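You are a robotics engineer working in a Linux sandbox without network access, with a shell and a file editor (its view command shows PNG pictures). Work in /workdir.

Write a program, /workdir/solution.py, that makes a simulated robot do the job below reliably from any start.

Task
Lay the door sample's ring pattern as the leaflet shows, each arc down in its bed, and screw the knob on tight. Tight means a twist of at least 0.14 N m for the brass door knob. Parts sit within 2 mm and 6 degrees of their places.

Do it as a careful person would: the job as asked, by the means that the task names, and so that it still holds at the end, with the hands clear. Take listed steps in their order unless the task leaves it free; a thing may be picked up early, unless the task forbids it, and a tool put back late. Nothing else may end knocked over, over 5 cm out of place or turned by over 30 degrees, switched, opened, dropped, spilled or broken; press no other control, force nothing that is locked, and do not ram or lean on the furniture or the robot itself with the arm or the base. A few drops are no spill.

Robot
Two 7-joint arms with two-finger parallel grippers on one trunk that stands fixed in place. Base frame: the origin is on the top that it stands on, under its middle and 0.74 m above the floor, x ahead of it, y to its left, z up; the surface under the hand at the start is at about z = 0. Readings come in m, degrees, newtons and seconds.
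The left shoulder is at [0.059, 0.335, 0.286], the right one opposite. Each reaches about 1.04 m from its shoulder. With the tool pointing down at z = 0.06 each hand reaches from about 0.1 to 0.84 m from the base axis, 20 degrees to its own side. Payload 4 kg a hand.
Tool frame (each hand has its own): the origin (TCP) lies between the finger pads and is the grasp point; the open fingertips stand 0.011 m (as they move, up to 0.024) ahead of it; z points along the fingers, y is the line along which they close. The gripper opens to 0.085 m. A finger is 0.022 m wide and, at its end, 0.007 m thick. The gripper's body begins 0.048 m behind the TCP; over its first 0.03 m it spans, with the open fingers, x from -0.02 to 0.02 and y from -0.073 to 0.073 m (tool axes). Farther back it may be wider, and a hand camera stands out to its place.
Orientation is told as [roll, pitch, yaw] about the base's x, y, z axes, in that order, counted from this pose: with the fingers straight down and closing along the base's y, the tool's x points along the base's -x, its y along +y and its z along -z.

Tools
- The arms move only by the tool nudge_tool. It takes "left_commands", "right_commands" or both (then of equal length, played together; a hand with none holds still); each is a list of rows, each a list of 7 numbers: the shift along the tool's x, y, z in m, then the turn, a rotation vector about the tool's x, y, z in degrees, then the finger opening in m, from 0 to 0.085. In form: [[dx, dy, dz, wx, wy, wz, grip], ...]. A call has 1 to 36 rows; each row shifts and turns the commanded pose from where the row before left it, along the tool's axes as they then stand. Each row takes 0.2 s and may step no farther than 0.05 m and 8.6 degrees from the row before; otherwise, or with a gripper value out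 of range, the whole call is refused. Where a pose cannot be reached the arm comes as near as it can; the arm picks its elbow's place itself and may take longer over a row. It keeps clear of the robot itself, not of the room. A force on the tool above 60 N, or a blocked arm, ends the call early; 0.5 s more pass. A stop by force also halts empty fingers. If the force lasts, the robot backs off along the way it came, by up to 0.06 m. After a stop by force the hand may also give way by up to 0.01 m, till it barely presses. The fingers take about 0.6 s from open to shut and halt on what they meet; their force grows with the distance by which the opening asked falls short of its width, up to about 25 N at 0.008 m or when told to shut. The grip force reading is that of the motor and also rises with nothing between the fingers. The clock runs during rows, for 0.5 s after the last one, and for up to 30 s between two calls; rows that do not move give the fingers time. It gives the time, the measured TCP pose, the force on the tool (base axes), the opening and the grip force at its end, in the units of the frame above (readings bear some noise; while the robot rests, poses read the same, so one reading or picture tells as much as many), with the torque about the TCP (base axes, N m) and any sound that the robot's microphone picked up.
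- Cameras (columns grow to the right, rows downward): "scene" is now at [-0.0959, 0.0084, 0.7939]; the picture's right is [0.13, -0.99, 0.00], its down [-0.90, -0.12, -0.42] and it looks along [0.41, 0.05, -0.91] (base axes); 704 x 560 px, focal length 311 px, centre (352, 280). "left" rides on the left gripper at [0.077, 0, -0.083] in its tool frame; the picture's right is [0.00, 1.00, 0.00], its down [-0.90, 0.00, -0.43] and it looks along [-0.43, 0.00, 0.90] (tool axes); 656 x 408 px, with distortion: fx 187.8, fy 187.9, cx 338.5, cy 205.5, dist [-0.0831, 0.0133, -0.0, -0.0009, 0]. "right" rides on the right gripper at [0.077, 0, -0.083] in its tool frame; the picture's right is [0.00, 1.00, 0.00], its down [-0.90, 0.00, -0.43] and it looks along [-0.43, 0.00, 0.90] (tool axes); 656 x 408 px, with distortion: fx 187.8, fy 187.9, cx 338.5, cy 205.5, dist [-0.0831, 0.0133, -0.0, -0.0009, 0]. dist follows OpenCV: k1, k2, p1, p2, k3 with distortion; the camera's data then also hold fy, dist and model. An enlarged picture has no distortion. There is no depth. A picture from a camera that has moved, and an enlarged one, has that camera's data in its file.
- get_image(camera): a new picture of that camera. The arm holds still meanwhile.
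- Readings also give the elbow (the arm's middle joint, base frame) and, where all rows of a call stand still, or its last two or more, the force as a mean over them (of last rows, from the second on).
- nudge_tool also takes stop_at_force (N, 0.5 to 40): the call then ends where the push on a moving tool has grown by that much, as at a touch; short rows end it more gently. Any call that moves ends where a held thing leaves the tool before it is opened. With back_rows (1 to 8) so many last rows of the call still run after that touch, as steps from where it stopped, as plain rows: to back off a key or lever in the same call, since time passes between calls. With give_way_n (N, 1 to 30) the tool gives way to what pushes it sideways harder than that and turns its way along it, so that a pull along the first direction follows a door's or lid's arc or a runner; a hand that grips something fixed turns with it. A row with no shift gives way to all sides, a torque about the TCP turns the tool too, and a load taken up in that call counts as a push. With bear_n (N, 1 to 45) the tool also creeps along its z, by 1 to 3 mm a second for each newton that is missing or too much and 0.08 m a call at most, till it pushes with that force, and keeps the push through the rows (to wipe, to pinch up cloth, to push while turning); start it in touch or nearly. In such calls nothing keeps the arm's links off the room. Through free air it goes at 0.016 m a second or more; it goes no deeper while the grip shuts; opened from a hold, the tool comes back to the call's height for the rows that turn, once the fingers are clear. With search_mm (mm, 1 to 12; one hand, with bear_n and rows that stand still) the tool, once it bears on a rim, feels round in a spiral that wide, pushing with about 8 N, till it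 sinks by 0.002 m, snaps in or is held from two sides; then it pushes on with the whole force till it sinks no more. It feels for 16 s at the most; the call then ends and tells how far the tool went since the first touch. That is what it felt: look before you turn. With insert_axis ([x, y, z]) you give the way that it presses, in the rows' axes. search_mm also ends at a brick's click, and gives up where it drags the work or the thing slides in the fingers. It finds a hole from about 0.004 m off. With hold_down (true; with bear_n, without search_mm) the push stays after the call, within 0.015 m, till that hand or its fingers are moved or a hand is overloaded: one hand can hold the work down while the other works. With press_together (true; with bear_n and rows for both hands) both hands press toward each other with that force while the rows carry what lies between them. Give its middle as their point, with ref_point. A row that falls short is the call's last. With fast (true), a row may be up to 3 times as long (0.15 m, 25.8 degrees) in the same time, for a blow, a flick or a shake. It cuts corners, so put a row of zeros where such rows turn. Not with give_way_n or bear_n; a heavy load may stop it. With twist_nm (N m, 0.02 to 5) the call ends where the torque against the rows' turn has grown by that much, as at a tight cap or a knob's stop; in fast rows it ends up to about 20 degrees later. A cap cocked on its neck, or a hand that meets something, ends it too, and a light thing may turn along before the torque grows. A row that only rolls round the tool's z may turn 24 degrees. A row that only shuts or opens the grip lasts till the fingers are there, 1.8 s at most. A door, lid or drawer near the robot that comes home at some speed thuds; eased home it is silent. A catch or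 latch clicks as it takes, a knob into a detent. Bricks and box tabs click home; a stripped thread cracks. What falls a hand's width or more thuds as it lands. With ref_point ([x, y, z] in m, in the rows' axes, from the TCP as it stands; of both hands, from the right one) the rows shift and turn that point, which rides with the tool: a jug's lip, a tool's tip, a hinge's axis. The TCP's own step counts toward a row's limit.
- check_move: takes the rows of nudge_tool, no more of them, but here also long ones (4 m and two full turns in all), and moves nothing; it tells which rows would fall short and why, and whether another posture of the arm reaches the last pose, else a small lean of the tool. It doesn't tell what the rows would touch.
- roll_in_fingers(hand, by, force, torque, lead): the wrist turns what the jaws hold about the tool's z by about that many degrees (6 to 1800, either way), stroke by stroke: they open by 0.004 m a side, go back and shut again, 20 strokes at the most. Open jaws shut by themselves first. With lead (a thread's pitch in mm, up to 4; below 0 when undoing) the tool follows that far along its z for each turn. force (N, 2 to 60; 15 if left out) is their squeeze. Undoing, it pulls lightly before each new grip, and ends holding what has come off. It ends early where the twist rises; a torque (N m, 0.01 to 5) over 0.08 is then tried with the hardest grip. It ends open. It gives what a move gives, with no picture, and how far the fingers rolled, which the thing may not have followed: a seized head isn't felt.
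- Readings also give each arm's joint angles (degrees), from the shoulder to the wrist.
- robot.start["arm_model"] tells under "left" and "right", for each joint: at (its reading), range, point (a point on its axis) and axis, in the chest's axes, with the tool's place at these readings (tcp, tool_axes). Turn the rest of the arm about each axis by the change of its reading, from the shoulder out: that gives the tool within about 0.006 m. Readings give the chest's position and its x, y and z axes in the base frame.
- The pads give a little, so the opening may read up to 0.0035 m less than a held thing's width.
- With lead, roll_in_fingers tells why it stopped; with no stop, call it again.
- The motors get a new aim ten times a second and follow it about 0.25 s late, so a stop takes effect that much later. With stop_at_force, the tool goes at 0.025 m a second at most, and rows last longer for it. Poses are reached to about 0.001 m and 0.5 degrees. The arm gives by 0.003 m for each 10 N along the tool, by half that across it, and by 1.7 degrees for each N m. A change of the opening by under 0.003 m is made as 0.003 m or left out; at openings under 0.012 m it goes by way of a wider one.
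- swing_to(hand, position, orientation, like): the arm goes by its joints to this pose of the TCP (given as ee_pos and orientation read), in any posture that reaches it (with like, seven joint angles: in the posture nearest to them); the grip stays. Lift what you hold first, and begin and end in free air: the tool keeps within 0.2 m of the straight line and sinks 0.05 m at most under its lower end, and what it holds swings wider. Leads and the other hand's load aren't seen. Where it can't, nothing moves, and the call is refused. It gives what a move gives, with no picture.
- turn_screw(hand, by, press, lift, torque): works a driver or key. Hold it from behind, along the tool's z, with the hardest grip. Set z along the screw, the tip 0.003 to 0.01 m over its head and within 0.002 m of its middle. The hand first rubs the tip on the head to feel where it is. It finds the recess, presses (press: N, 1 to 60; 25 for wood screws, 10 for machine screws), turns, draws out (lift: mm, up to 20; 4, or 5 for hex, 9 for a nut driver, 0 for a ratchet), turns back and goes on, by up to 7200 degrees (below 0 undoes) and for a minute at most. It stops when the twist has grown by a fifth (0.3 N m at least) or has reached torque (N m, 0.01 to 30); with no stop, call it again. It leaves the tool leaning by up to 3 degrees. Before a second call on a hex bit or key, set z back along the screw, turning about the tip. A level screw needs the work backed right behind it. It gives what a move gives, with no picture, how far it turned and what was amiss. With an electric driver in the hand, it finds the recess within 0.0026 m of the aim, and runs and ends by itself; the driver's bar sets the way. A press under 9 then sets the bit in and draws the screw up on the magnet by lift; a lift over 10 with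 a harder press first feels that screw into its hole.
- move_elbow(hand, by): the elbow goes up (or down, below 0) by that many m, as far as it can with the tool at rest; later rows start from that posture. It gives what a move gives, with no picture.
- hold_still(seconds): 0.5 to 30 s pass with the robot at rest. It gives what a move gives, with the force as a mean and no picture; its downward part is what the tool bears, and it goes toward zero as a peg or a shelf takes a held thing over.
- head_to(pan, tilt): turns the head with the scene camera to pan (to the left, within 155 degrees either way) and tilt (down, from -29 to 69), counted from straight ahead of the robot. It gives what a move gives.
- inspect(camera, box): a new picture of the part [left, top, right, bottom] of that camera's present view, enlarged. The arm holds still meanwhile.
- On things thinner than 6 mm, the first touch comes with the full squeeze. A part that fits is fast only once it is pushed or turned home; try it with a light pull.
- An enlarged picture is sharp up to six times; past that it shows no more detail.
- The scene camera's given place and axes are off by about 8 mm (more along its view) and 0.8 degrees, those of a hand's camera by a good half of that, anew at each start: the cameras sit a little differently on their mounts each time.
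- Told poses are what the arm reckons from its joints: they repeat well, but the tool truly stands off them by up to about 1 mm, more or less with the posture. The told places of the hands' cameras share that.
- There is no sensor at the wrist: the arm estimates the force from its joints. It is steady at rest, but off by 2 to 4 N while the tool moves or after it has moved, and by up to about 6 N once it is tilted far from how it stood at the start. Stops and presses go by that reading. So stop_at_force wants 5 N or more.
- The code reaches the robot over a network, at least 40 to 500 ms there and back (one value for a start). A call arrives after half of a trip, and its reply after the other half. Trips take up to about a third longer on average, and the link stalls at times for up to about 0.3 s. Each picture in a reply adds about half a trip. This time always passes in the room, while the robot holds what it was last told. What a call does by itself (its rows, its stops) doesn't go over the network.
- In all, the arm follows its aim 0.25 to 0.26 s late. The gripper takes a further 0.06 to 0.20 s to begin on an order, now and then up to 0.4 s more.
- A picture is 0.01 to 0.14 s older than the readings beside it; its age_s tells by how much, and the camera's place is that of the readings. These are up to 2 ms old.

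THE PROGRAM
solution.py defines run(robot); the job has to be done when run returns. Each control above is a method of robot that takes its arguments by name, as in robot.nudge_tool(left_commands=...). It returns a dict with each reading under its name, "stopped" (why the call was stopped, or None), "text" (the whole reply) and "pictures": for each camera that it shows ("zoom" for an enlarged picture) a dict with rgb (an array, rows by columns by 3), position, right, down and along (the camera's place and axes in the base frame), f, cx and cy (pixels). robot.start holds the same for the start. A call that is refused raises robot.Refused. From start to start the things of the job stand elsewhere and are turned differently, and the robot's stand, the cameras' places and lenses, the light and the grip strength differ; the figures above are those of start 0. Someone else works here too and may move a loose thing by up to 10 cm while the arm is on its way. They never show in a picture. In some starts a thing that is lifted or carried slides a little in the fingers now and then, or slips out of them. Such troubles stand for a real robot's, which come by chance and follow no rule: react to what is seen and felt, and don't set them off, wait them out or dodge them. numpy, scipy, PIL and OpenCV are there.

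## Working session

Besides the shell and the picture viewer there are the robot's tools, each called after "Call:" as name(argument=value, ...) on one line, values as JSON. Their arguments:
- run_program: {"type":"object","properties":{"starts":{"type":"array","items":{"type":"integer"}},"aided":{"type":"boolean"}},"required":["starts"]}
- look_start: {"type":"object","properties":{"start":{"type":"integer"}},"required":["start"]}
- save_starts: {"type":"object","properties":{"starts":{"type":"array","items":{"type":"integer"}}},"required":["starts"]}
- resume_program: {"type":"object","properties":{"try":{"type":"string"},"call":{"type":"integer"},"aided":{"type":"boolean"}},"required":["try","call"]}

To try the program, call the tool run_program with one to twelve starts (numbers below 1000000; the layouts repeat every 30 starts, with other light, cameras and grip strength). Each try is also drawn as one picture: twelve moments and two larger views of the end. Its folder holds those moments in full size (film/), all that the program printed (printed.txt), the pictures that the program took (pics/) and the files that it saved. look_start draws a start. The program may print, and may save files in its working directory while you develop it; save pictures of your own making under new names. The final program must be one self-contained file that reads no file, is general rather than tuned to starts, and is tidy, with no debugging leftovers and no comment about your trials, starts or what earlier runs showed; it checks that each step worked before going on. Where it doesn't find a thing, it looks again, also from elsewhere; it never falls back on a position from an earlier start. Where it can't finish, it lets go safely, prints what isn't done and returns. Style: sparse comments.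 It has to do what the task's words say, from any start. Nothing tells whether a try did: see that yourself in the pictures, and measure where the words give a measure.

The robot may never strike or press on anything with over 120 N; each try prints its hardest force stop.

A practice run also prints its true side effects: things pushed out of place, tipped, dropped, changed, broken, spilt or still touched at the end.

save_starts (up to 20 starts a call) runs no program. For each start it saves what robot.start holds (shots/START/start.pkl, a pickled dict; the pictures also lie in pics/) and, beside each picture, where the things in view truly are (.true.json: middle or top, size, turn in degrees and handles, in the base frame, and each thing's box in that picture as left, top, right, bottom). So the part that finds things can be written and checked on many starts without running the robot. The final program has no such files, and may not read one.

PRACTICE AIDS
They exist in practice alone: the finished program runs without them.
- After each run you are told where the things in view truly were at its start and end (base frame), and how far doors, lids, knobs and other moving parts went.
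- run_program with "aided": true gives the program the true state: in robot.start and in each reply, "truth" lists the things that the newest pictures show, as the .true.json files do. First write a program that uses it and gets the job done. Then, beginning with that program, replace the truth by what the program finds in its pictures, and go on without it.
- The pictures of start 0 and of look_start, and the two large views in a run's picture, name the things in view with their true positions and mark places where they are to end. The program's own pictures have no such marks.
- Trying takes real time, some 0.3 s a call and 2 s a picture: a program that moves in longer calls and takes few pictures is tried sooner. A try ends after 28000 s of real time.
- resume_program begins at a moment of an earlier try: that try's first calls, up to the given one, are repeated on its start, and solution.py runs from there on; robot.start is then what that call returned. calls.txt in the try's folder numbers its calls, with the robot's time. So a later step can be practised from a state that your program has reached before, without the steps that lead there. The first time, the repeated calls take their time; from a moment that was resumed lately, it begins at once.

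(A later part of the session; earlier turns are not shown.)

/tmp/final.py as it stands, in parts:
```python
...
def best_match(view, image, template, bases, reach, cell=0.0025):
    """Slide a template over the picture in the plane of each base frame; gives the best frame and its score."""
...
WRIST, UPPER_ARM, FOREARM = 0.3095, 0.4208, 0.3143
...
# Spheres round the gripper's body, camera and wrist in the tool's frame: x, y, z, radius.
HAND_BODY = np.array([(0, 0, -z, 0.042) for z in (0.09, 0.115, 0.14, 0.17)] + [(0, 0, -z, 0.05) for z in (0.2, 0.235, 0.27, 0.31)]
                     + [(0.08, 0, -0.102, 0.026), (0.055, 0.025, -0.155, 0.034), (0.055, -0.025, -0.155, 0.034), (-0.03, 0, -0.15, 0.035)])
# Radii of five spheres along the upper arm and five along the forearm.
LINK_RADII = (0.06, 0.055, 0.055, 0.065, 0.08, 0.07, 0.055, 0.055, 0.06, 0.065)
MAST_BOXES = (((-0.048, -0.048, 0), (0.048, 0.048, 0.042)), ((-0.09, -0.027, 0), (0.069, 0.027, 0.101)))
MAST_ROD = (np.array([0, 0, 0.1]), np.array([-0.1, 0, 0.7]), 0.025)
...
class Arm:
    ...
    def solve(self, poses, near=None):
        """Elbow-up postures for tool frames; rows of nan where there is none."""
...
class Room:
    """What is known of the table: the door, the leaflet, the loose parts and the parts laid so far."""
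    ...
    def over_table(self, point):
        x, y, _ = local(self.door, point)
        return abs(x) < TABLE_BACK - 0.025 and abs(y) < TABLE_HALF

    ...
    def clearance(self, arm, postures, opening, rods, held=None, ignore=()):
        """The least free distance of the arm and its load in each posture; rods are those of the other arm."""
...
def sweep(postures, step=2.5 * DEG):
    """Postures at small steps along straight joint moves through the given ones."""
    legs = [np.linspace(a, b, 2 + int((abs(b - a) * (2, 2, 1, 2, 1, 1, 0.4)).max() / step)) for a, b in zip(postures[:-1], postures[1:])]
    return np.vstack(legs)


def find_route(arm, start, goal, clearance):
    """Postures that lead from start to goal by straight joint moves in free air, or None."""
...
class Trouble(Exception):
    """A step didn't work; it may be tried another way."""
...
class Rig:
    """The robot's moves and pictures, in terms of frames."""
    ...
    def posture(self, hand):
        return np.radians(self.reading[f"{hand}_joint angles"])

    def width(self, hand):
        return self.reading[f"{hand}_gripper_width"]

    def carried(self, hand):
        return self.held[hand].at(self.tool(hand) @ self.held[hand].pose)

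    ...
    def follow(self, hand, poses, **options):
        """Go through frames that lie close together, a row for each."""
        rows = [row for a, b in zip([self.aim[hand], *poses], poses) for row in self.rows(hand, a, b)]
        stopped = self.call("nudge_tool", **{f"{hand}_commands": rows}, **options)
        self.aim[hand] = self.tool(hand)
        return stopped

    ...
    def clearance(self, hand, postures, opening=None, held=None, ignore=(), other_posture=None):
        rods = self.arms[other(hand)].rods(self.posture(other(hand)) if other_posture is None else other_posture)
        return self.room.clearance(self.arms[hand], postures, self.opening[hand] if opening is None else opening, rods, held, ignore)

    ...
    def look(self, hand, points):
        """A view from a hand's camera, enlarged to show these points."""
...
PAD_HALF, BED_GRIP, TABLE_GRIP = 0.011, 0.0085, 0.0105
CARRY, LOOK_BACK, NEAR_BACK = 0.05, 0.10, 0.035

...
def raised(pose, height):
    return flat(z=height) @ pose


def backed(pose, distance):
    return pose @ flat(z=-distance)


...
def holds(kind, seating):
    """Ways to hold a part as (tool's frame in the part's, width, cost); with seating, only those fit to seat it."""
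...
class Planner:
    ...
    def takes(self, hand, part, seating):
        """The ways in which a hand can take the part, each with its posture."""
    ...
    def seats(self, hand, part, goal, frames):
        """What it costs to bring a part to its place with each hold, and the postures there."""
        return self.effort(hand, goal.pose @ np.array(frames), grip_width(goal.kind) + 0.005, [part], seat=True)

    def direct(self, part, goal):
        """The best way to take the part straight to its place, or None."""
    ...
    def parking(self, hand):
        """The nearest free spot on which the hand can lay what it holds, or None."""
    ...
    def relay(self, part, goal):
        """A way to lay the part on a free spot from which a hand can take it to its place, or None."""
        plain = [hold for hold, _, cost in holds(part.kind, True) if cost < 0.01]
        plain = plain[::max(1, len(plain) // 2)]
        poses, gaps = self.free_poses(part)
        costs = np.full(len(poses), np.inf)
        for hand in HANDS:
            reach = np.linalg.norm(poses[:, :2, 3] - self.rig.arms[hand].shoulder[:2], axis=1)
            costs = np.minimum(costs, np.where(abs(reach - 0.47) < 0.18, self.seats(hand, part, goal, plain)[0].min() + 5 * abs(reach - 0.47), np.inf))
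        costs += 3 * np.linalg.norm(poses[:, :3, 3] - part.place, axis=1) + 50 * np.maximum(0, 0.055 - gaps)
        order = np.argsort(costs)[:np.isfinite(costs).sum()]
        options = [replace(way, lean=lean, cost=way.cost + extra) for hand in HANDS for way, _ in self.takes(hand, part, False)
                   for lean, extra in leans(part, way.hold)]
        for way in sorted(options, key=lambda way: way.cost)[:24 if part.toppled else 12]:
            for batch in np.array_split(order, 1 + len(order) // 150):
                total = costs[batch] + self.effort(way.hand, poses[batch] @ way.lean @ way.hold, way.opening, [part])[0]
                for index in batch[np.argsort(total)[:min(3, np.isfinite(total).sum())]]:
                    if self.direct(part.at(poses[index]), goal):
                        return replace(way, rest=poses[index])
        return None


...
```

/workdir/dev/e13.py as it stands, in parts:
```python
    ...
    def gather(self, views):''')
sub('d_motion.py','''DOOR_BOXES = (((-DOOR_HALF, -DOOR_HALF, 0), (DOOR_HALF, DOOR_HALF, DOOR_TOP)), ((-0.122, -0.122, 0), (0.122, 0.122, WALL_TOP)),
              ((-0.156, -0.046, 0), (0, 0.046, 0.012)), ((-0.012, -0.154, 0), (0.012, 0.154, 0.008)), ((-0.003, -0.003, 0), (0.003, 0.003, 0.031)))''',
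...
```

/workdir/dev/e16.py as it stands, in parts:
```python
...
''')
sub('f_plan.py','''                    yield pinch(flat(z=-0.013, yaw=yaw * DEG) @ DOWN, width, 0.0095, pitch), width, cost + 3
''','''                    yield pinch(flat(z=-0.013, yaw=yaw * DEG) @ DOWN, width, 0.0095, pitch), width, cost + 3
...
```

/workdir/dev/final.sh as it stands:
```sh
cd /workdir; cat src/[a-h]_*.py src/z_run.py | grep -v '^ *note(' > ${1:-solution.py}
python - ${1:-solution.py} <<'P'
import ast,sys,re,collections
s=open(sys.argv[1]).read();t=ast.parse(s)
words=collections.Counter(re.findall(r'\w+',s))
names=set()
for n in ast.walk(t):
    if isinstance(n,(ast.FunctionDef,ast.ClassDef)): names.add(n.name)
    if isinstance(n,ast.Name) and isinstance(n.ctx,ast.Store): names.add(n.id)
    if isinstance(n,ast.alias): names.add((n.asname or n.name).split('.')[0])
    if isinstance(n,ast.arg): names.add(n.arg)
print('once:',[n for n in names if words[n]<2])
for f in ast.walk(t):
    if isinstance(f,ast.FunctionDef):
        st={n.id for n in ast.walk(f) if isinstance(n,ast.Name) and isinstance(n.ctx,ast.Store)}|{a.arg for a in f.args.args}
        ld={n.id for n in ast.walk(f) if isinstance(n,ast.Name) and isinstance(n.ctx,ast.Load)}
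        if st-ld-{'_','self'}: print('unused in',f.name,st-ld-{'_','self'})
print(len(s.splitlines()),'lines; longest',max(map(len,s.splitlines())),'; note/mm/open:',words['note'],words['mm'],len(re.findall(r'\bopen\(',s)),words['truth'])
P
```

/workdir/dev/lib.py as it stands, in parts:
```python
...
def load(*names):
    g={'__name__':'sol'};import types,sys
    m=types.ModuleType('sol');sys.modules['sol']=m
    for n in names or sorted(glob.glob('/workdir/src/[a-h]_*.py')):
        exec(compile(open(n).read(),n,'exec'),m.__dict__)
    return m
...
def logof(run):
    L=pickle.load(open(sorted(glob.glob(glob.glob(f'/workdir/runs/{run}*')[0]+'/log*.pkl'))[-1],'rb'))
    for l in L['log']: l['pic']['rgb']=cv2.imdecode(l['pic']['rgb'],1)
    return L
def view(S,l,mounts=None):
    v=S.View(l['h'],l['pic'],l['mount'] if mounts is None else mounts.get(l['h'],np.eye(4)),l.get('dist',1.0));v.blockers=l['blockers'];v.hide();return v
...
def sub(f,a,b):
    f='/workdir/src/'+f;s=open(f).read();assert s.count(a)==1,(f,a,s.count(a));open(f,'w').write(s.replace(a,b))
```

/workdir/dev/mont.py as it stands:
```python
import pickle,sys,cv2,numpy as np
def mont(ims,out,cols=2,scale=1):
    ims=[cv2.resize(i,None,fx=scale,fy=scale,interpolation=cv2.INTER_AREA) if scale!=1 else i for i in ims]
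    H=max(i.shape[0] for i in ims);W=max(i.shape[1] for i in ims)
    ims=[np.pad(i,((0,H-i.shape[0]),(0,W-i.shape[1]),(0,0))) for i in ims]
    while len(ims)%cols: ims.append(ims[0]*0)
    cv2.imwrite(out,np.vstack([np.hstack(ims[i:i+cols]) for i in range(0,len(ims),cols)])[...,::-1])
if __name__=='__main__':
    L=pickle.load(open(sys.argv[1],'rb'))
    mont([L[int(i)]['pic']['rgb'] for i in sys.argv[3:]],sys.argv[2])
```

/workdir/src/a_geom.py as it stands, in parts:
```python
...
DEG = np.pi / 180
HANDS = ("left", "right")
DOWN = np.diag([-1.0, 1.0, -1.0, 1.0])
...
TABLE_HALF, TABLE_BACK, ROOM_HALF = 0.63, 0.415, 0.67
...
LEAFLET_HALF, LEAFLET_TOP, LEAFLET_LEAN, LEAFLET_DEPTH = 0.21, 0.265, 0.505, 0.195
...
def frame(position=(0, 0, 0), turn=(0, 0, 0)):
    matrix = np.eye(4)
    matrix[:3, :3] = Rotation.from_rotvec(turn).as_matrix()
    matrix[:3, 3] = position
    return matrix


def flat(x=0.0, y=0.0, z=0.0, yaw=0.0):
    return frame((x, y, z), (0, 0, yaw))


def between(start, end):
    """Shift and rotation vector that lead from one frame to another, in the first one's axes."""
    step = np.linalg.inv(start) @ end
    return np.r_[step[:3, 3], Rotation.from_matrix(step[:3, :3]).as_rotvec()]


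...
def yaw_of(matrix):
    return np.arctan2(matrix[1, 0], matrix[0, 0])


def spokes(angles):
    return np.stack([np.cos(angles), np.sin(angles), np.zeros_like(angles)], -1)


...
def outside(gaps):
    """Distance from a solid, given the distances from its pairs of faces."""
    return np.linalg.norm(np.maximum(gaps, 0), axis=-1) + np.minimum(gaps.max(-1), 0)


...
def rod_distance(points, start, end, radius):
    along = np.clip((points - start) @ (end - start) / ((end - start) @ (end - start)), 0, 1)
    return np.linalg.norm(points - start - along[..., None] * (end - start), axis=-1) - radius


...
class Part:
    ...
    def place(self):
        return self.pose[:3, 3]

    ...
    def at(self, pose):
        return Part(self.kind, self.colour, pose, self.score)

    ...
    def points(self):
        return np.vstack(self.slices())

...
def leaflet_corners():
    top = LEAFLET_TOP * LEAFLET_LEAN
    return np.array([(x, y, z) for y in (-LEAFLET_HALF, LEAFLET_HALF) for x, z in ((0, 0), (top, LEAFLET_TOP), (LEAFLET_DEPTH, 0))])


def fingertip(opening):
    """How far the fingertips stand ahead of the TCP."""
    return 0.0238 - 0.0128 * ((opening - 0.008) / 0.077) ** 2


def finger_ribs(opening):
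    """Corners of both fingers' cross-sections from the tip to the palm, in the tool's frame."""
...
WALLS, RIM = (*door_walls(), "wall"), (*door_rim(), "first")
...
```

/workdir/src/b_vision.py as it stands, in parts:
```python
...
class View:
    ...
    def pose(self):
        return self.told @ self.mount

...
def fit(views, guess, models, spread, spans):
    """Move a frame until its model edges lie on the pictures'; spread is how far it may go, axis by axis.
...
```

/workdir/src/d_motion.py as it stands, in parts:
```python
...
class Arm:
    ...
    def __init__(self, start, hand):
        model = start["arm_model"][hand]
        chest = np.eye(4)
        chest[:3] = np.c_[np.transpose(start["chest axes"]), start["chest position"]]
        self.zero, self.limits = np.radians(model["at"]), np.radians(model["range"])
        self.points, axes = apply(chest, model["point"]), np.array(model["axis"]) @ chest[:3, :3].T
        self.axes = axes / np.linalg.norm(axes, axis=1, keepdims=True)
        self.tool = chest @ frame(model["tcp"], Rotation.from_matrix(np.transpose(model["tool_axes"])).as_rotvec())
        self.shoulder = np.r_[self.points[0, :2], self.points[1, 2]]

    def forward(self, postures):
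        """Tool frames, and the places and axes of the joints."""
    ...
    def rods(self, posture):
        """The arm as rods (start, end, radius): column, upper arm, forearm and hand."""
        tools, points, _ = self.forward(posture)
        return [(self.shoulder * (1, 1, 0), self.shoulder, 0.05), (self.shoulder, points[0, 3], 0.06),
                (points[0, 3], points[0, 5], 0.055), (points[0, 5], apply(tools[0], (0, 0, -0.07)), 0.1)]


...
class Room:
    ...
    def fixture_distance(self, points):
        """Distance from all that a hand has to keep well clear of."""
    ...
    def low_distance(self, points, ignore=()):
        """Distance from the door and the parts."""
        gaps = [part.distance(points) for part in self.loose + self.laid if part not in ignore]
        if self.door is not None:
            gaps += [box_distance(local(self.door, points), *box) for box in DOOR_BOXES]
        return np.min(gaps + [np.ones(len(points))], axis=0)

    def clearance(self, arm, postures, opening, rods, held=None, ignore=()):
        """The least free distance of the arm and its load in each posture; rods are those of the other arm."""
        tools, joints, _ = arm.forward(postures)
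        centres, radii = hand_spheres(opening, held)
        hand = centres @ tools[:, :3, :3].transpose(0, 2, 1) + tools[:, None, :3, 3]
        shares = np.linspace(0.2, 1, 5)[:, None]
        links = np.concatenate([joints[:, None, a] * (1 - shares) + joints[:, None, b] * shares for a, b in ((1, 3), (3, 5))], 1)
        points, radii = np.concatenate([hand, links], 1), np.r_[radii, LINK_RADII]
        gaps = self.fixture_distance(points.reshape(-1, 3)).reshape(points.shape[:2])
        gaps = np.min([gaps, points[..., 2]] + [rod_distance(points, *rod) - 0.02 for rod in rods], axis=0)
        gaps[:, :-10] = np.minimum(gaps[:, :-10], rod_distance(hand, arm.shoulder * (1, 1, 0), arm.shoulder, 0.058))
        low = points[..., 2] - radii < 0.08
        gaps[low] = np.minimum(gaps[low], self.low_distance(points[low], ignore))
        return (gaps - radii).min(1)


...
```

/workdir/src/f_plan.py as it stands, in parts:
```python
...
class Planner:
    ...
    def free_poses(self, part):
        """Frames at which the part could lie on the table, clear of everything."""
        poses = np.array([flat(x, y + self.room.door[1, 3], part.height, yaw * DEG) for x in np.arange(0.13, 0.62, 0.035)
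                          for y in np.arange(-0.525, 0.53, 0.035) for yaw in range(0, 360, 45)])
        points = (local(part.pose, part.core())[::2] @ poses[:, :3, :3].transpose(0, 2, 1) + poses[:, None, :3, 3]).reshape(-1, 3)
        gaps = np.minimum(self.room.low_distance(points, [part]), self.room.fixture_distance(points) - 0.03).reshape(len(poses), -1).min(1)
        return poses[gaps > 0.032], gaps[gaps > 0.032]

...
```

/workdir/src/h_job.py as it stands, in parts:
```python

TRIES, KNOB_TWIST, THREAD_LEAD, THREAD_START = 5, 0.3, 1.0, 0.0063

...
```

```bash
cd /workdir/dev; cat > t62.py <<'E'
from lib import *
S=load();S.note=lambda *a:None
L=logof('032_start69');G=L['log'];l=G[-1]
print(len(G),l['tag'],l['h'],l['r']['left_joint angles'],l['r']['right_joint angles'],l['r']['left_ee_pos'],l['r']['left_orientation'])
st=pickle.load(open('/workdir/shots/9/start.pkl','rb'));room=S.Room();rig=S.Rig(types.SimpleNamespace(start=st),room);P=S.Planner(rig)
room.door,room.leaflet=L['door'],L['leaflet'];room.laid=[S.Part(*p) for p in l['laid']];room.loose=[S.Part(*p) for p in l['loose']]
rig.reading=dict(st,**l['r']);rig.held['left']=S.Part(*l['held'][0]);rig.opening['left']=0
arm=rig.arms['left'];q=arm.solve(S.raised(rig.tool('left'),.029),rig.posture('left'))[0]
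rig.reading['left_joint angles']=q/S.DEG;rig.reading['left_ee_pos']=np.add(rig.reading['left_ee_pos'],(0,0,.029))
spot=P.parking('left');print('spot',spot[:3,3],S.yaw_of(spot)/S.DEG)
tool=S.raised(spot@np.linalg.inv(rig.held['left'].pose),S.CARRY);g=arm.solve(tool)[0];print((q/S.DEG).round(),(g/S.DEG).round())
cl=lambda ps:rig.clearance('left',ps,rig.width('left'),rig.held['left'])
print(cl(np.array([q,g])),(cl(S.sweep([q,g]))*1e3).round()[::2]);print(S.find_route(arm,q,g,cl))
ims=[]
for k in (-4,-3,-2,-1):
    v=view(S,G[k]);rgb=G[k]['pic']['rgb'];ims.append(cv2.resize(rgb,(640,int(640*rgb.shape[0]/rgb.shape[1]))))
h=max(i.shape[0] for i in ims);ims=[np.pad(i,((0,h-i.shape[0]),(0,0),(0,0))) for i in ims]
cv2.imwrite('/workdir/v/b69.png',np.vstack([np.hstack(ims[:2]),np.hstack(ims[2:])])[...,::-1])
print([(t['name'],t['centre'],t['yaw'],t.get('tilt')) for t in G[-1]['truth'] if 'outer' in t['name']])
c=rig.carried('left');print('held',c.place,S.yaw_of(c.pose)/S.DEG, S.between(c.pose,rig.tool('left')))
E
python t62.py
```

```text
78 look/line_up/bring/lay left [67.1, 56.2, 0.0, 61.1, -0.1, 63.0, -61.9] [0.1, -14.9, -0.1, 70.1, 0.3, 59.8, -0.5] [0.302, -0.2495, 0.0663] [-0.1, -0.2, 174.8]
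spot [ 0.165      -0.35994948  0.014     ] -90.00000000000001
[ 67.  54.   0.  60.  -0.  66. -62.] [  76.   65.    0.   39.    0.   76. -116.]
[ 0.03429053 -0.0384479 ] [ 34.  34.  36.  40.  38.  27.   5. -17. -34.]
None
[('teal outer arc', [0.248, -0.212, 0.044], 136.0, 0), ('gold outer arc', [0.371, -0.211, 0.025], -135.0, 0), ('teal outer arc', [0.372, -0.088, 0.025], -45.0, 0), ('gold outer arc', [0.244, 0.344, 0.007], 27.0, 0)]
held [ 0.24003491 -0.22081232  0.08047524] -135.4223157911338 [-2.39888580e-02  6.38692687e-02  1.50890880e-02  1.32216947e+00
  2.84981852e+00 -1.87110307e-06]
```

View /workdir/v/b69.png

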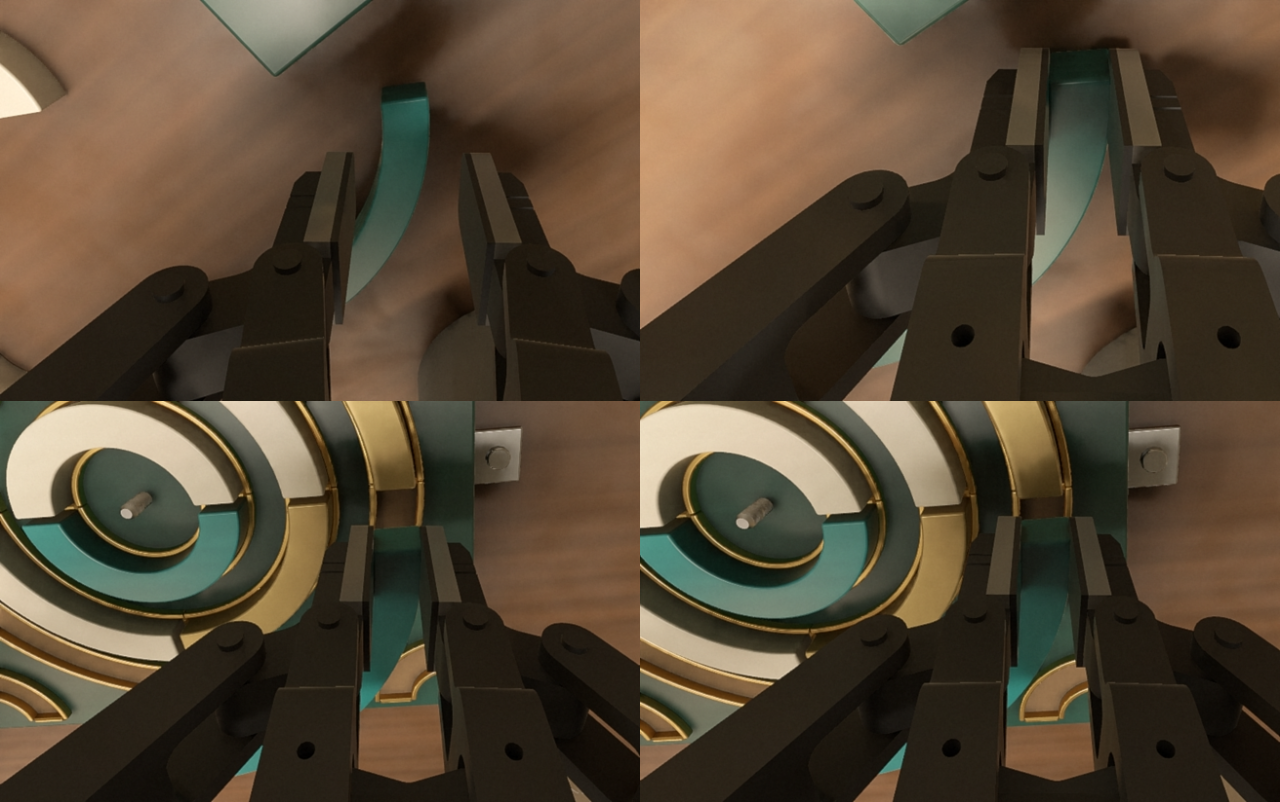

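```bash
cd /workdir/dev; cat > e19.py <<'E'
from lib import sub
sub('f_plan.py','''        gaps = np.minimum(self.room.low_distance(points, [part]), self.room.fixture_distance(points) - 0.03).reshape(len(poses), -1).min(1)
''','''        columns = [rod_distance(points, *arm.column) - 0.03 for arm in self.rig.arms.values()]
        gaps = np.min([self.room.low_distance(points, [part]), self.room.fixture_distance(points) - 0.03, *columns], axis=0)
        gaps = gaps.reshape(len(poses), -1).min(1)
''')
sub('d_motion.py','''        self.shoulder = np.r_[self.points[0, :2], self.points[1, 2]]
''','''        self.shoulder = np.r_[self.points[0, :2], self.points[1, 2]]
        self.column = (self.shoulder * (1, 1, 0), self.shoulder, 0.05)
''')
sub('d_motion.py','return [(self.shoulder * (1, 1, 0), self.shoulder, 0.05), (self.shoulder','return [self.column, (self.shoulder')
sub('d_motion.py','rod_distance(hand, arm.shoulder * (1, 1, 0), arm.shoulder, 0.058))','rod_distance(hand, *arm.column) - 0.008)')
E
python e19.py; python t62.py | head -5
cat > t63.py <<'E'
# parking vs router, from every logged state with a held part
from lib import *
import sys
S=load();S.note=lambda *a:None
bad=n=0
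for run in sys.argv[1:]:
    L=logof(run);G=L['log'];s=int(run.split('start')[1])%30
    st=pickle.load(open(f'/workdir/shots/{s}/start.pkl','rb'))
    last=-9
    for i,l in enumerate(G):
        if not l['held'] or i==last+1: continue
        last=i;h=l['h']
        room=S.Room();rig=S.Rig(types.SimpleNamespace(start=st),room);P=S.Planner(rig)
        room.door,room.leaflet=L['door'],L['leaflet'];room.laid=[S.Part(*p) for p in l['laid']];room.loose=[S.Part(*p) for p in l['loose']]
        rig.reading=dict(st,**l['r']);rig.held[h]=S.Part(*l['held'][0]);rig.opening[h]=0
        arm=rig.arms[h];q=rig.posture(h);spot=P.parking(h);n+=1
        if spot is None: print(run,i,'no spot');bad+=1;continue
        g=arm.solve(S.raised(spot@np.linalg.inv(rig.held[h].pose),S.CARRY))[0]
        cl=lambda ps:rig.clearance(h,ps,rig.width(h),rig.held[h])
        if S.find_route(arm,q,g,cl) is None: print(run,i,'no route',cl(np.array([q,g])),spot[:2,3]);bad+=1
print(n,bad)
E
(python t63.py 032_start66 032_start69 032_start70 032_start74 031_start62 031_start48 > /tmp/a.txt &  python t63.py 032_start67 032_start68 032_start73 032_start75 031_start65 031_start49 > /tmp/b.txt; wait); cat /tmp/a.txt /tmp/b.txt
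```

```text
78 look/line_up/bring/lay left [67.1, 56.2, 0.0, 61.1, -0.1, 63.0, -61.9] [0.1, -14.9, -0.1, 70.1, 0.3, 59.8, -0.5] [0.302, -0.2495, 0.0663] [-0.1, -0.2, 174.8]
spot [ 0.27       -0.39494948  0.014     ] 0.0
[ 67.  54.   0.  60.  -0.  66. -62.] [ 74.  65.   0.  39.   0.  76. 156.]
[0.03429053 0.02957078] [34. 34. 33. 32. 31. 30. 29. 28. 27. 26. 26. 33. 36. 28. 25. 28. 28. 28.]
[array([1.29449077e+00, 1.13522121e+00, 0.00000000e+00, 6.76660024e-01,
85 0
92 0
```

```bash
cd /workdir; grep -B14 -m1 UNSEATED runs/032_start74/notes.txt | cut -c1-100; echo; grep -B9 -m1 "blocked" runs/032_start75/notes.txt | cut -c1-100; echo; grep -h "^gripped" runs/02[7-9]*/notes.txt runs/03*/notes.txt | awk '{a=$4<0?-$4:$4; n++; if(a>3)b++; if(a>5)c++} END{print n,b,c}'
```

```text
  seat False -0.0 -0.1 -3.7 -0.1 0.1 0.1 [-1.5, -0.2, 2.0] #18
  rub -0.1 -0.0 -0.7 0.5 0.0 0.1 [-1.7, -1.1, 6.7] None #18
  laid 0.91 7.6 #19
  door 634 773 0.1 -0.2 -0.3 0.1 -0.1 -0.1 #23
  door 648 775 0.0 -0.1 0.2 -0.0 0.1 -0.0 #23
  door 662 765 -0.4 0.1 0.2 0.1 -0.0 -0.1 #23
  door 724 835 -0.2 -0.1 0.1 0.1 -0.1 -0.1 #23
  check teal inner arc 0.98 [0.5 0.2 3.2] 6.2 #23
SECOND teal inner arc #23
  door 614 730 -0.2 -0.1 0.1 0.1 -0.0 -0.1 #27
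  door 633 722 0.0 -0.0 0.0 -0.1 0.1 -0.0 #27
  door 734 820 -0.3 -0.1 0.5 0.1 -0.1 -0.0 #27
  door 732 841 -0.2 -0.2 0.2 0.1 -0.1 -0.1 #27
  check teal inner arc 0.98 [0.6 0.2 3.3] 6.2 #27
UNSEATED teal inner arc #27

width teal outer arc 0.0157 0.0161 24.9 moved 0.001 #78
gripped 1.0 0.5 -0.3 -0.0 0.0 0.0 -0.4 #79
  held 0.86 -0.4 -6.1 -0.0 0.0 0.0 -3.7 #80
SLID #80
  door 264 320 0.5 -0.1 -0.7 0.2 0.1 -0.1 #80
  held 0.87 0.2 2.5 -0.0 -0.0 0.0 1.4 #81
SLID #81
  door 213 242 0.3 0.1 -0.6 0.1 0.1 0.0 #81
  seat True 1.0 -0.2 -10.2 0.3 -0.1 -0.5 [1.2, -1.4, 0.9] #81
TROUBLE blocked teal outer arc #81

562 6 3
```

```bash
cd /workdir/dev; cat > t64.py <<'E'
# random placements: planner's way vs router with the held part
from lib import *
import sys
S=load();S.note=lambda *a:None
rng=np.random.default_rng(int(sys.argv[1]));n=bad=none=rel=0;t0=time.time()
runs=[r.split('/')[-1] for r in glob.glob('/workdir/runs/03[12]_*')]
cache={}
while time.time()-t0<420:
    run=runs[rng.integers(len(runs))];s=int(run.split('start')[1])%30
    if run not in cache:
        L=pickle.load(open(f'/workdir/runs/{run}/log.pkl','rb'));l=[l for l in L['log'] if 'look_at' in l['tag']][0];cache[run]=(L['door'],L['leaflet'],l['loose'])
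    st=pickle.load(open(f'/workdir/shots/{s}/start.pkl','rb'));room=S.Room();rig=S.Rig(types.SimpleNamespace(start=st),room);P=S.Planner(rig)
    room.door,room.leaflet,loose=cache[run];room.loose=[S.Part(*p) for p in loose]
    rig.reading=dict(st,**{f'{h}_joint angles':S.REST/S.DEG for h in S.HANDS})
    part=room.loose[rng.integers(len(room.loose))];d=rng.uniform(0,.1)*S.spokes(np.array(rng.uniform(0,7)))
    part.pose=S.flat(*d)@part.pose@S.flat(yaw=rng.uniform(-1,1))
    pts=part.points()
    if room.low_distance(pts,[part]).min()<.01 or room.fixture_distance(pts).min()<.005 or not all(room.over_table(p) for p in pts[::8]) or min(S.rod_distance(pts,*a.column).min() for a in rig.arms.values())<.01: continue
    goals=[g.at(room.door@g.pose) for g in S.PARTS if g.name==part.name];goal=goals[rng.integers(len(goals))]
    way=P.direct(part,goal) or P.relay(part,goal);n+=1
    if way is None: none+=1;print(s,'no way',part.name,part.place.round(3),round(S.yaw_of(part.pose)/S.DEG),round(room.low_distance(pts,[part]).min(),3));continue
    h=way.hand;arm=rig.arms[h];grasp=part.pose@way.hold;rel+=way.rest is not None
    q0=arm.solve(S.backed(grasp,S.LOOK_BACK))[0]
    if S.find_route(arm,S.REST,q0,lambda ps:rig.clearance(h,ps,way.opening)) is None: bad+=1;print(s,'no route to part',part.name,part.place.round(3))
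    room.loose.remove(part);held=part.at(np.linalg.inv(way.hold));q=arm.solve(S.raised(grasp,S.CARRY))[0]
    end=S.raised(goal.pose@way.hold,S.CARRY-S.BED_FLOOR) if way.rest is None else S.raised(way.rest@way.lean@way.hold,S.CARRY)
    g=arm.solve(end)[0];cl=lambda ps:rig.clearance(h,ps,way.width,held)
    if not np.isfinite([q,g]).all() or S.find_route(arm,q,g,cl) is None: bad+=1;print(s,'no route held',part.name,part.place.round(3),way.rest is None,np.isfinite([q,g]).all() and cl(np.array([q,g])))
print(n,'relays',rel,'none',none,'bad',bad)
E
(OMP_NUM_THREADS=1 python t64.py 1 > /tmp/a.txt 2>&1 &  OMP_NUM_THREADS=1 python t64.py 2 > /tmp/b.txt 2>&1; wait); cat /tmp/a.txt /tmp/b.txt | tail -40
```

```text
12 no route held teal outer arc [0.082 0.221 0.014] False [0.01818062 0.05      ]
18 no route held cream middle arc [ 0.06  -0.189  0.014] False [0.04094014 0.05      ]
18 no way cream corner arc [ 0.715 -0.715  0.014] 96 0.205
7 no way gold outer arc [0.702 0.42  0.014] -27 0.141
8 no route held teal inner arc [ 0.086 -0.23   0.014] False [0.00787294 0.05      ]
964 relays 157 none 2 bad 3
13 no route to part cream corner arc [0.082 0.446 0.014]
13 no route held cream corner arc [0.082 0.446 0.014] False [0.02003837 0.04414081]
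18 no way cream corner arc [0.586 0.135 0.014] 137 0.015
948 relays 154 none 1 bad 2
```

```bash
cd /workdir; sed -i 's/^TRIES, KNOB_TWIST, THREAD_LEAD, THREAD_START = 5,/TRIES, KNOB_TWIST, THREAD_LEAD, THREAD_START = 8,/' src/h_job.py; awk 'length>130 && !/^ *note\(/ {print FILENAME":"FNR": "$0}' src/*.py
```

```text
src/a_geom.py:251:     return np.array([(x, y, z) for y in (-LEAFLET_HALF, LEAFLET_HALF) for x, z in ((0, 0), (top, LEAFLET_TOP), (LEAFLET_DEPTH, 0))])
src/a_geom.py:262:     sections = ((tip, 0.011, half, half + 0.007), (tip - 0.010, 0.011, half, half + 0.0135), (tip - 0.037, 0.011, half, half + 0.0135),
src/b_vision.py:254:         if any(part.score > 0.9 and part.distance(guess.place[None])[0] < 0.002 and part.length >= guess.length for part in found):
src/c_fixtures.py:21:     return np.meshgrid(*(np.arange(-round(half / cell), round(half / cell) + 1) * cell for half in (half_x, half_y)), indexing="ij")
src/c_fixtures.py:33:     door, fits, seen = fit([view], guess @ np.linalg.inv(rise), [[WALLS]], (0.02, 0.02, 0.01, 0.02, 0.02, 0.1), (0.005, 0.003, 0.002))
src/c_fixtures.py:65:     guess, score = best_match(view, view.light - view.warm, template, [around @ flat(yaw=yaw * DEG) for yaw in range(-30, 31, 2)], 0.15)
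src/d_motion.py:7:                      + [(0.08, 0, -0.102, 0.026), (0.055, 0.025, -0.155, 0.034), (0.055, -0.025, -0.155, 0.034), (-0.03, 0, -0.15, 0.035)])
src/d_motion.py:51:         postures[:, 1] = np.arctan2(np.hypot(*reach.T[:2]), reach[:, 2]) - np.arccos((UPPER_ARM ** 2 + span ** 2 - FOREARM ** 2) / (2 * UPPER_ARM * span))
src/d_motion.py:128:             gaps.append(outside(np.c_[np.maximum(front, x - LEAFLET_DEPTH), abs(y) - LEAFLET_HALF - 0.005, z - LEAFLET_TOP]) - 0.005)
src/d_motion.py:156:     legs = [np.linspace(a, b, 2 + int((abs(b - a) * (2, 2, 1, 2, 1, 1, 0.4)).max() / step)) for a, b in zip(postures[:-1], postures[1:])]
src/e_rig.py:95:         return self.room.clearance(self.arms[hand], postures, self.opening[hand] if opening is None else opening, rods, held, ignore)
src/e_rig.py:101:             stopped = self.call("swing_to", hand=hand, position=pose[:3, 3].tolist(), orientation=orientation.tolist(), like=(posture / DEG).tolist())
src/f_plan.py:53:                 yield flat(z=-0.008, yaw=yaw * DEG) @ DOWN @ frame(turn=(0, pitch, 0)) @ flat(z=0.008 - fingertip(width)), width, cost
src/f_plan.py:60:         for along, flip, (depth, extra) in itertools.product(np.linspace(-1, 1, 7) * (half * DEG * radius - 0.014), (90, -90), depths):
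src/f_plan.py:164:             costs = np.minimum(costs, np.where(abs(reach - 0.47) < 0.18, self.seats(hand, part, goal, plain)[0].min() + 5 * abs(reach - 0.47), np.inf))
src/g_look.py:84:                 views.append(self.rig.look(hand, [(x, self.room.door[1, 3] + side * y, 0) for x in xs for y in (0.02, TABLE_HALF)]))
src/h_job.py:139:         rig.follow(hand, [rig.aim[hand] @ flat(radius * np.cos(angle), radius * np.sin(angle), 0.0045 * angle / angles[-1], 10 * radius * np.sin(1.5 * angle))
src/h_job.py:210:         way = min((way for hand in HANDS for way, _ in self.planner.takes(hand, knob, True)), key=lambda way: way.cost, default=None)
```

```bash
cd /workdir; cp -r src src_bak6; cd dev; cat > e20.py <<'E'
from lib import sub
sub('a_geom.py','''    top = LEAFLET_TOP * LEAFLET_LEAN
    return np.array([(x, y, z) for y in (-LEAFLET_HALF, LEAFLET_HALF) for x, z in ((0, 0), (top, LEAFLET_TOP), (LEAFLET_DEPTH, 0))])
''','''    profile = ((0, 0), (LEAFLET_TOP * LEAFLET_LEAN, LEAFLET_TOP), (LEAFLET_DEPTH, 0))
    return np.array([(x, y, z) for y in (-LEAFLET_HALF, LEAFLET_HALF) for x, z in profile])
''')
sub('a_geom.py','''(tip - 0.010, 0.011, half, half + 0.0135), (tip - 0.037, 0.011, half, half + 0.0135),
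                (tip - 0.050, 0.020, half / 2, half + 0.024), (-0.073,''','''(tip - 0.010, 0.011, half, half + 0.0135),
                (tip - 0.037, 0.011, half, half + 0.0135), (tip - 0.050, 0.020, half / 2, half + 0.024),
                (-0.073,''')
sub('b_vision.py','''< 0.002 and part.length >= guess.length for part in found):''','''< 0.002 and part.length >= guess.length
               for part in found):''')
sub('c_fixtures.py','''    return np.meshgrid(*(np.arange(-round(half / cell), round(half / cell) + 1) * cell for half in (half_x, half_y)), indexing="ij")
''','''    axes = [np.arange(-round(half / cell), round(half / cell) + 1) * cell for half in (half_x, half_y)]
    return np.meshgrid(*axes, indexing="ij")
''')
sub('c_fixtures.py','''    door, fits, seen = fit([view], guess @ np.linalg.inv(rise), [[WALLS]], (0.02, 0.02, 0.01, 0.02, 0.02, 0.1), (0.005, 0.003, 0.002))
''','''    spread = (0.02, 0.02, 0.01, 0.02, 0.02, 0.1)
    door, fits, seen = fit([view], guess @ np.linalg.inv(rise), [[WALLS]], spread, (0.005, 0.003, 0.002))
''')
sub('c_fixtures.py','''    guess, score = best_match(view, view.light - view.warm, template, [around @ flat(yaw=yaw * DEG) for yaw in range(-30, 31, 2)], 0.15)
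''','''    bases = [around @ flat(yaw=yaw * DEG) for yaw in range(-30, 31, 2)]
    guess, score = best_match(view, view.light - view.warm, template, bases, 0.15)
''')
sub('d_motion.py','''HAND_BODY = np.array([(0, 0, -z, 0.042) for z in (0.09, 0.115, 0.14, 0.17)] + [(0, 0, -z, 0.05) for z in (0.2, 0.235, 0.27, 0.31)]
                     + [(0.08, 0, -0.102, 0.026), (0.055, 0.025, -0.155, 0.034), (0.055, -0.025, -0.155, 0.034), (-0.03, 0, -0.15, 0.035)])
''','''HAND_BODY = np.array([(0, 0, -z, 0.042) for z in (0.09, 0.115, 0.14, 0.17)]
                     + [(0, 0, -z, 0.05) for z in (0.2, 0.235, 0.27, 0.31)]
                     + [(0.055, y, -0.155, 0.034) for y in (0.025, -0.025)]
                     + [(0.08, 0, -0.102, 0.026), (-0.03, 0, -0.15, 0.035)])
''')
sub('d_motion.py','''        postures[:, 1] = np.arctan2(np.hypot(*reach.T[:2]), reach[:, 2]) - np.arccos((UPPER_ARM ** 2 + span ** 2 - FOREARM ** 2) / (2 * UPPER_ARM * span))
''','''        postures[:, 1] = (np.arctan2(np.hypot(*reach.T[:2]), reach[:, 2])
                          - np.arccos((UPPER_ARM ** 2 + span ** 2 - FOREARM ** 2) / (2 * UPPER_ARM * span)))
''')
sub('d_motion.py','''            gaps.append(outside(np.c_[np.maximum(front, x - LEAFLET_DEPTH), abs(y) - LEAFLET_HALF - 0.005, z - LEAFLET_TOP]) - 0.005)
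''','''            faces = np.c_[np.maximum(front, x - LEAFLET_DEPTH), abs(y) - LEAFLET_HALF - 0.005, z - LEAFLET_TOP]
            gaps.append(outside(faces) - 0.005)
''')
sub('d_motion.py','''0.4)).max() / step)) for a, b in zip(postures[:-1], postures[1:])]''','''0.4)).max() / step))
            for a, b in zip(postures[:-1], postures[1:])]''')
sub('e_rig.py','''        return self.room.clearance(self.arms[hand], postures, self.opening[hand] if opening is None else opening, rods, held, ignore)
''','''        opening = self.opening[hand] if opening is None else opening
        return self.room.clearance(self.arms[hand], postures, opening, rods, held, ignore)
''')
sub('e_rig.py','''orientation=orientation.tolist(), like=''','''orientation=orientation.tolist(),
                                like=''')
sub('f_plan.py','''                yield flat(z=-0.008, yaw=yaw * DEG) @ DOWN @ frame(turn=(0, pitch, 0)) @ flat(z=0.008 - fingertip(width)), width, cost
''','''                head = flat(z=-0.008, yaw=yaw * DEG) @ DOWN @ frame(turn=(0, pitch, 0))
                yield head @ flat(z=0.008 - fingertip(width)), width, cost
''')
sub('f_plan.py','''        for along, flip, (depth, extra) in itertools.product(np.linspace(-1, 1, 7) * (half * DEG * radius - 0.014), (90, -90), depths):
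''','''        stations = np.linspace(-1, 1, 7) * (half * DEG * radius - 0.014)
        for along, flip, (depth, extra) in itertools.product(stations, (90, -90), depths):
''')
sub('f_plan.py','''            reach = np.linalg.norm(poses[:, :2, 3] - self.rig.arms[hand].shoulder[:2], axis=1)
            costs = np.minimum(costs, np.where(abs(reach - 0.47) < 0.18, self.seats(hand, part, goal, plain)[0].min() + 5 * abs(reach - 0.47), np.inf))
''','''            strain = abs(np.linalg.norm(poses[:, :2, 3] - self.rig.arms[hand].shoulder[:2], axis=1) - EASY_REACH)
            seating = self.seats(hand, part, goal, plain)[0].min()
            costs = np.minimum(costs, np.where(strain < 0.18, seating + 5 * strain, np.inf))
''')
sub('f_plan.py','CARRY, LOOK_BACK, NEAR_BACK = 0.05, 0.10, 0.035','CARRY, LOOK_BACK, NEAR_BACK, EASY_REACH = 0.05, 0.10, 0.035, 0.47')
sub('g_look.py','''                views.append(self.rig.look(hand, [(x, self.room.door[1, 3] + side * y, 0) for x in xs for y in (0.02, TABLE_HALF)]))
''','''                corners = [(x, self.room.door[1, 3] + side * y, 0) for x in xs for y in (0.02, TABLE_HALF)]
                views.append(self.rig.look(hand, corners))
''')
sub('h_job.py','''        rig.follow(hand, [rig.aim[hand] @ flat(radius * np.cos(angle), radius * np.sin(angle), 0.0045 * angle / angles[-1], 10 * radius * np.sin(1.5 * angle))
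                          for angle, radius in zip(angles, radii)])
''','''        circles = np.c_[radii * np.cos(angles), radii * np.sin(angles), 0.0045 * angles / angles[-1]]
        twists = 10 * radii * np.sin(1.5 * angles)
        rig.follow(hand, [rig.aim[hand] @ flat(*point, twist) for point, twist in zip(circles, twists)])
''')
sub('h_job.py','''        way = min((way for hand in HANDS for way, _ in self.planner.takes(hand, knob, True)), key=lambda way: way.cost, default=None)
        if way is None:
            raise Trouble("no way to take the knob off the door")
''','''        ways = [way for hand in HANDS for way, _ in self.planner.takes(hand, knob, True)]
        if not ways:
            raise Trouble("no way to take the knob off the door")
        way = min(ways, key=lambda way: way.cost)
''')
E
python e20.py; cd ..; sh dev/final.sh /tmp/final.py; sh dev/build.sh x6; cd dev; python - <<'E'
from lib import *
S=load();import glob
O=load(*sorted(glob.glob('/workdir/src_bak6/[a-h]_*.py')))
print(np.allclose(S.leaflet_corners(),O.leaflet_corners()),np.allclose(S.finger_ribs(.03),O.finger_ribs(.03)),np.allclose(np.sort(S.HAND_BODY,0),np.sort(O.HAND_BODY,0)))
for k in ('knob','outer','corner'):
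    print(all(np.allclose(a[0],b[0]) and a[1:]==b[1:] for a,b in zip(S.holds(k,False),O.holds(k,False))))
E
```

```text
once: ['run']
1780 lines; longest 130 ; note/mm/open: 0 0 0 0
True True True
True
True
True
```

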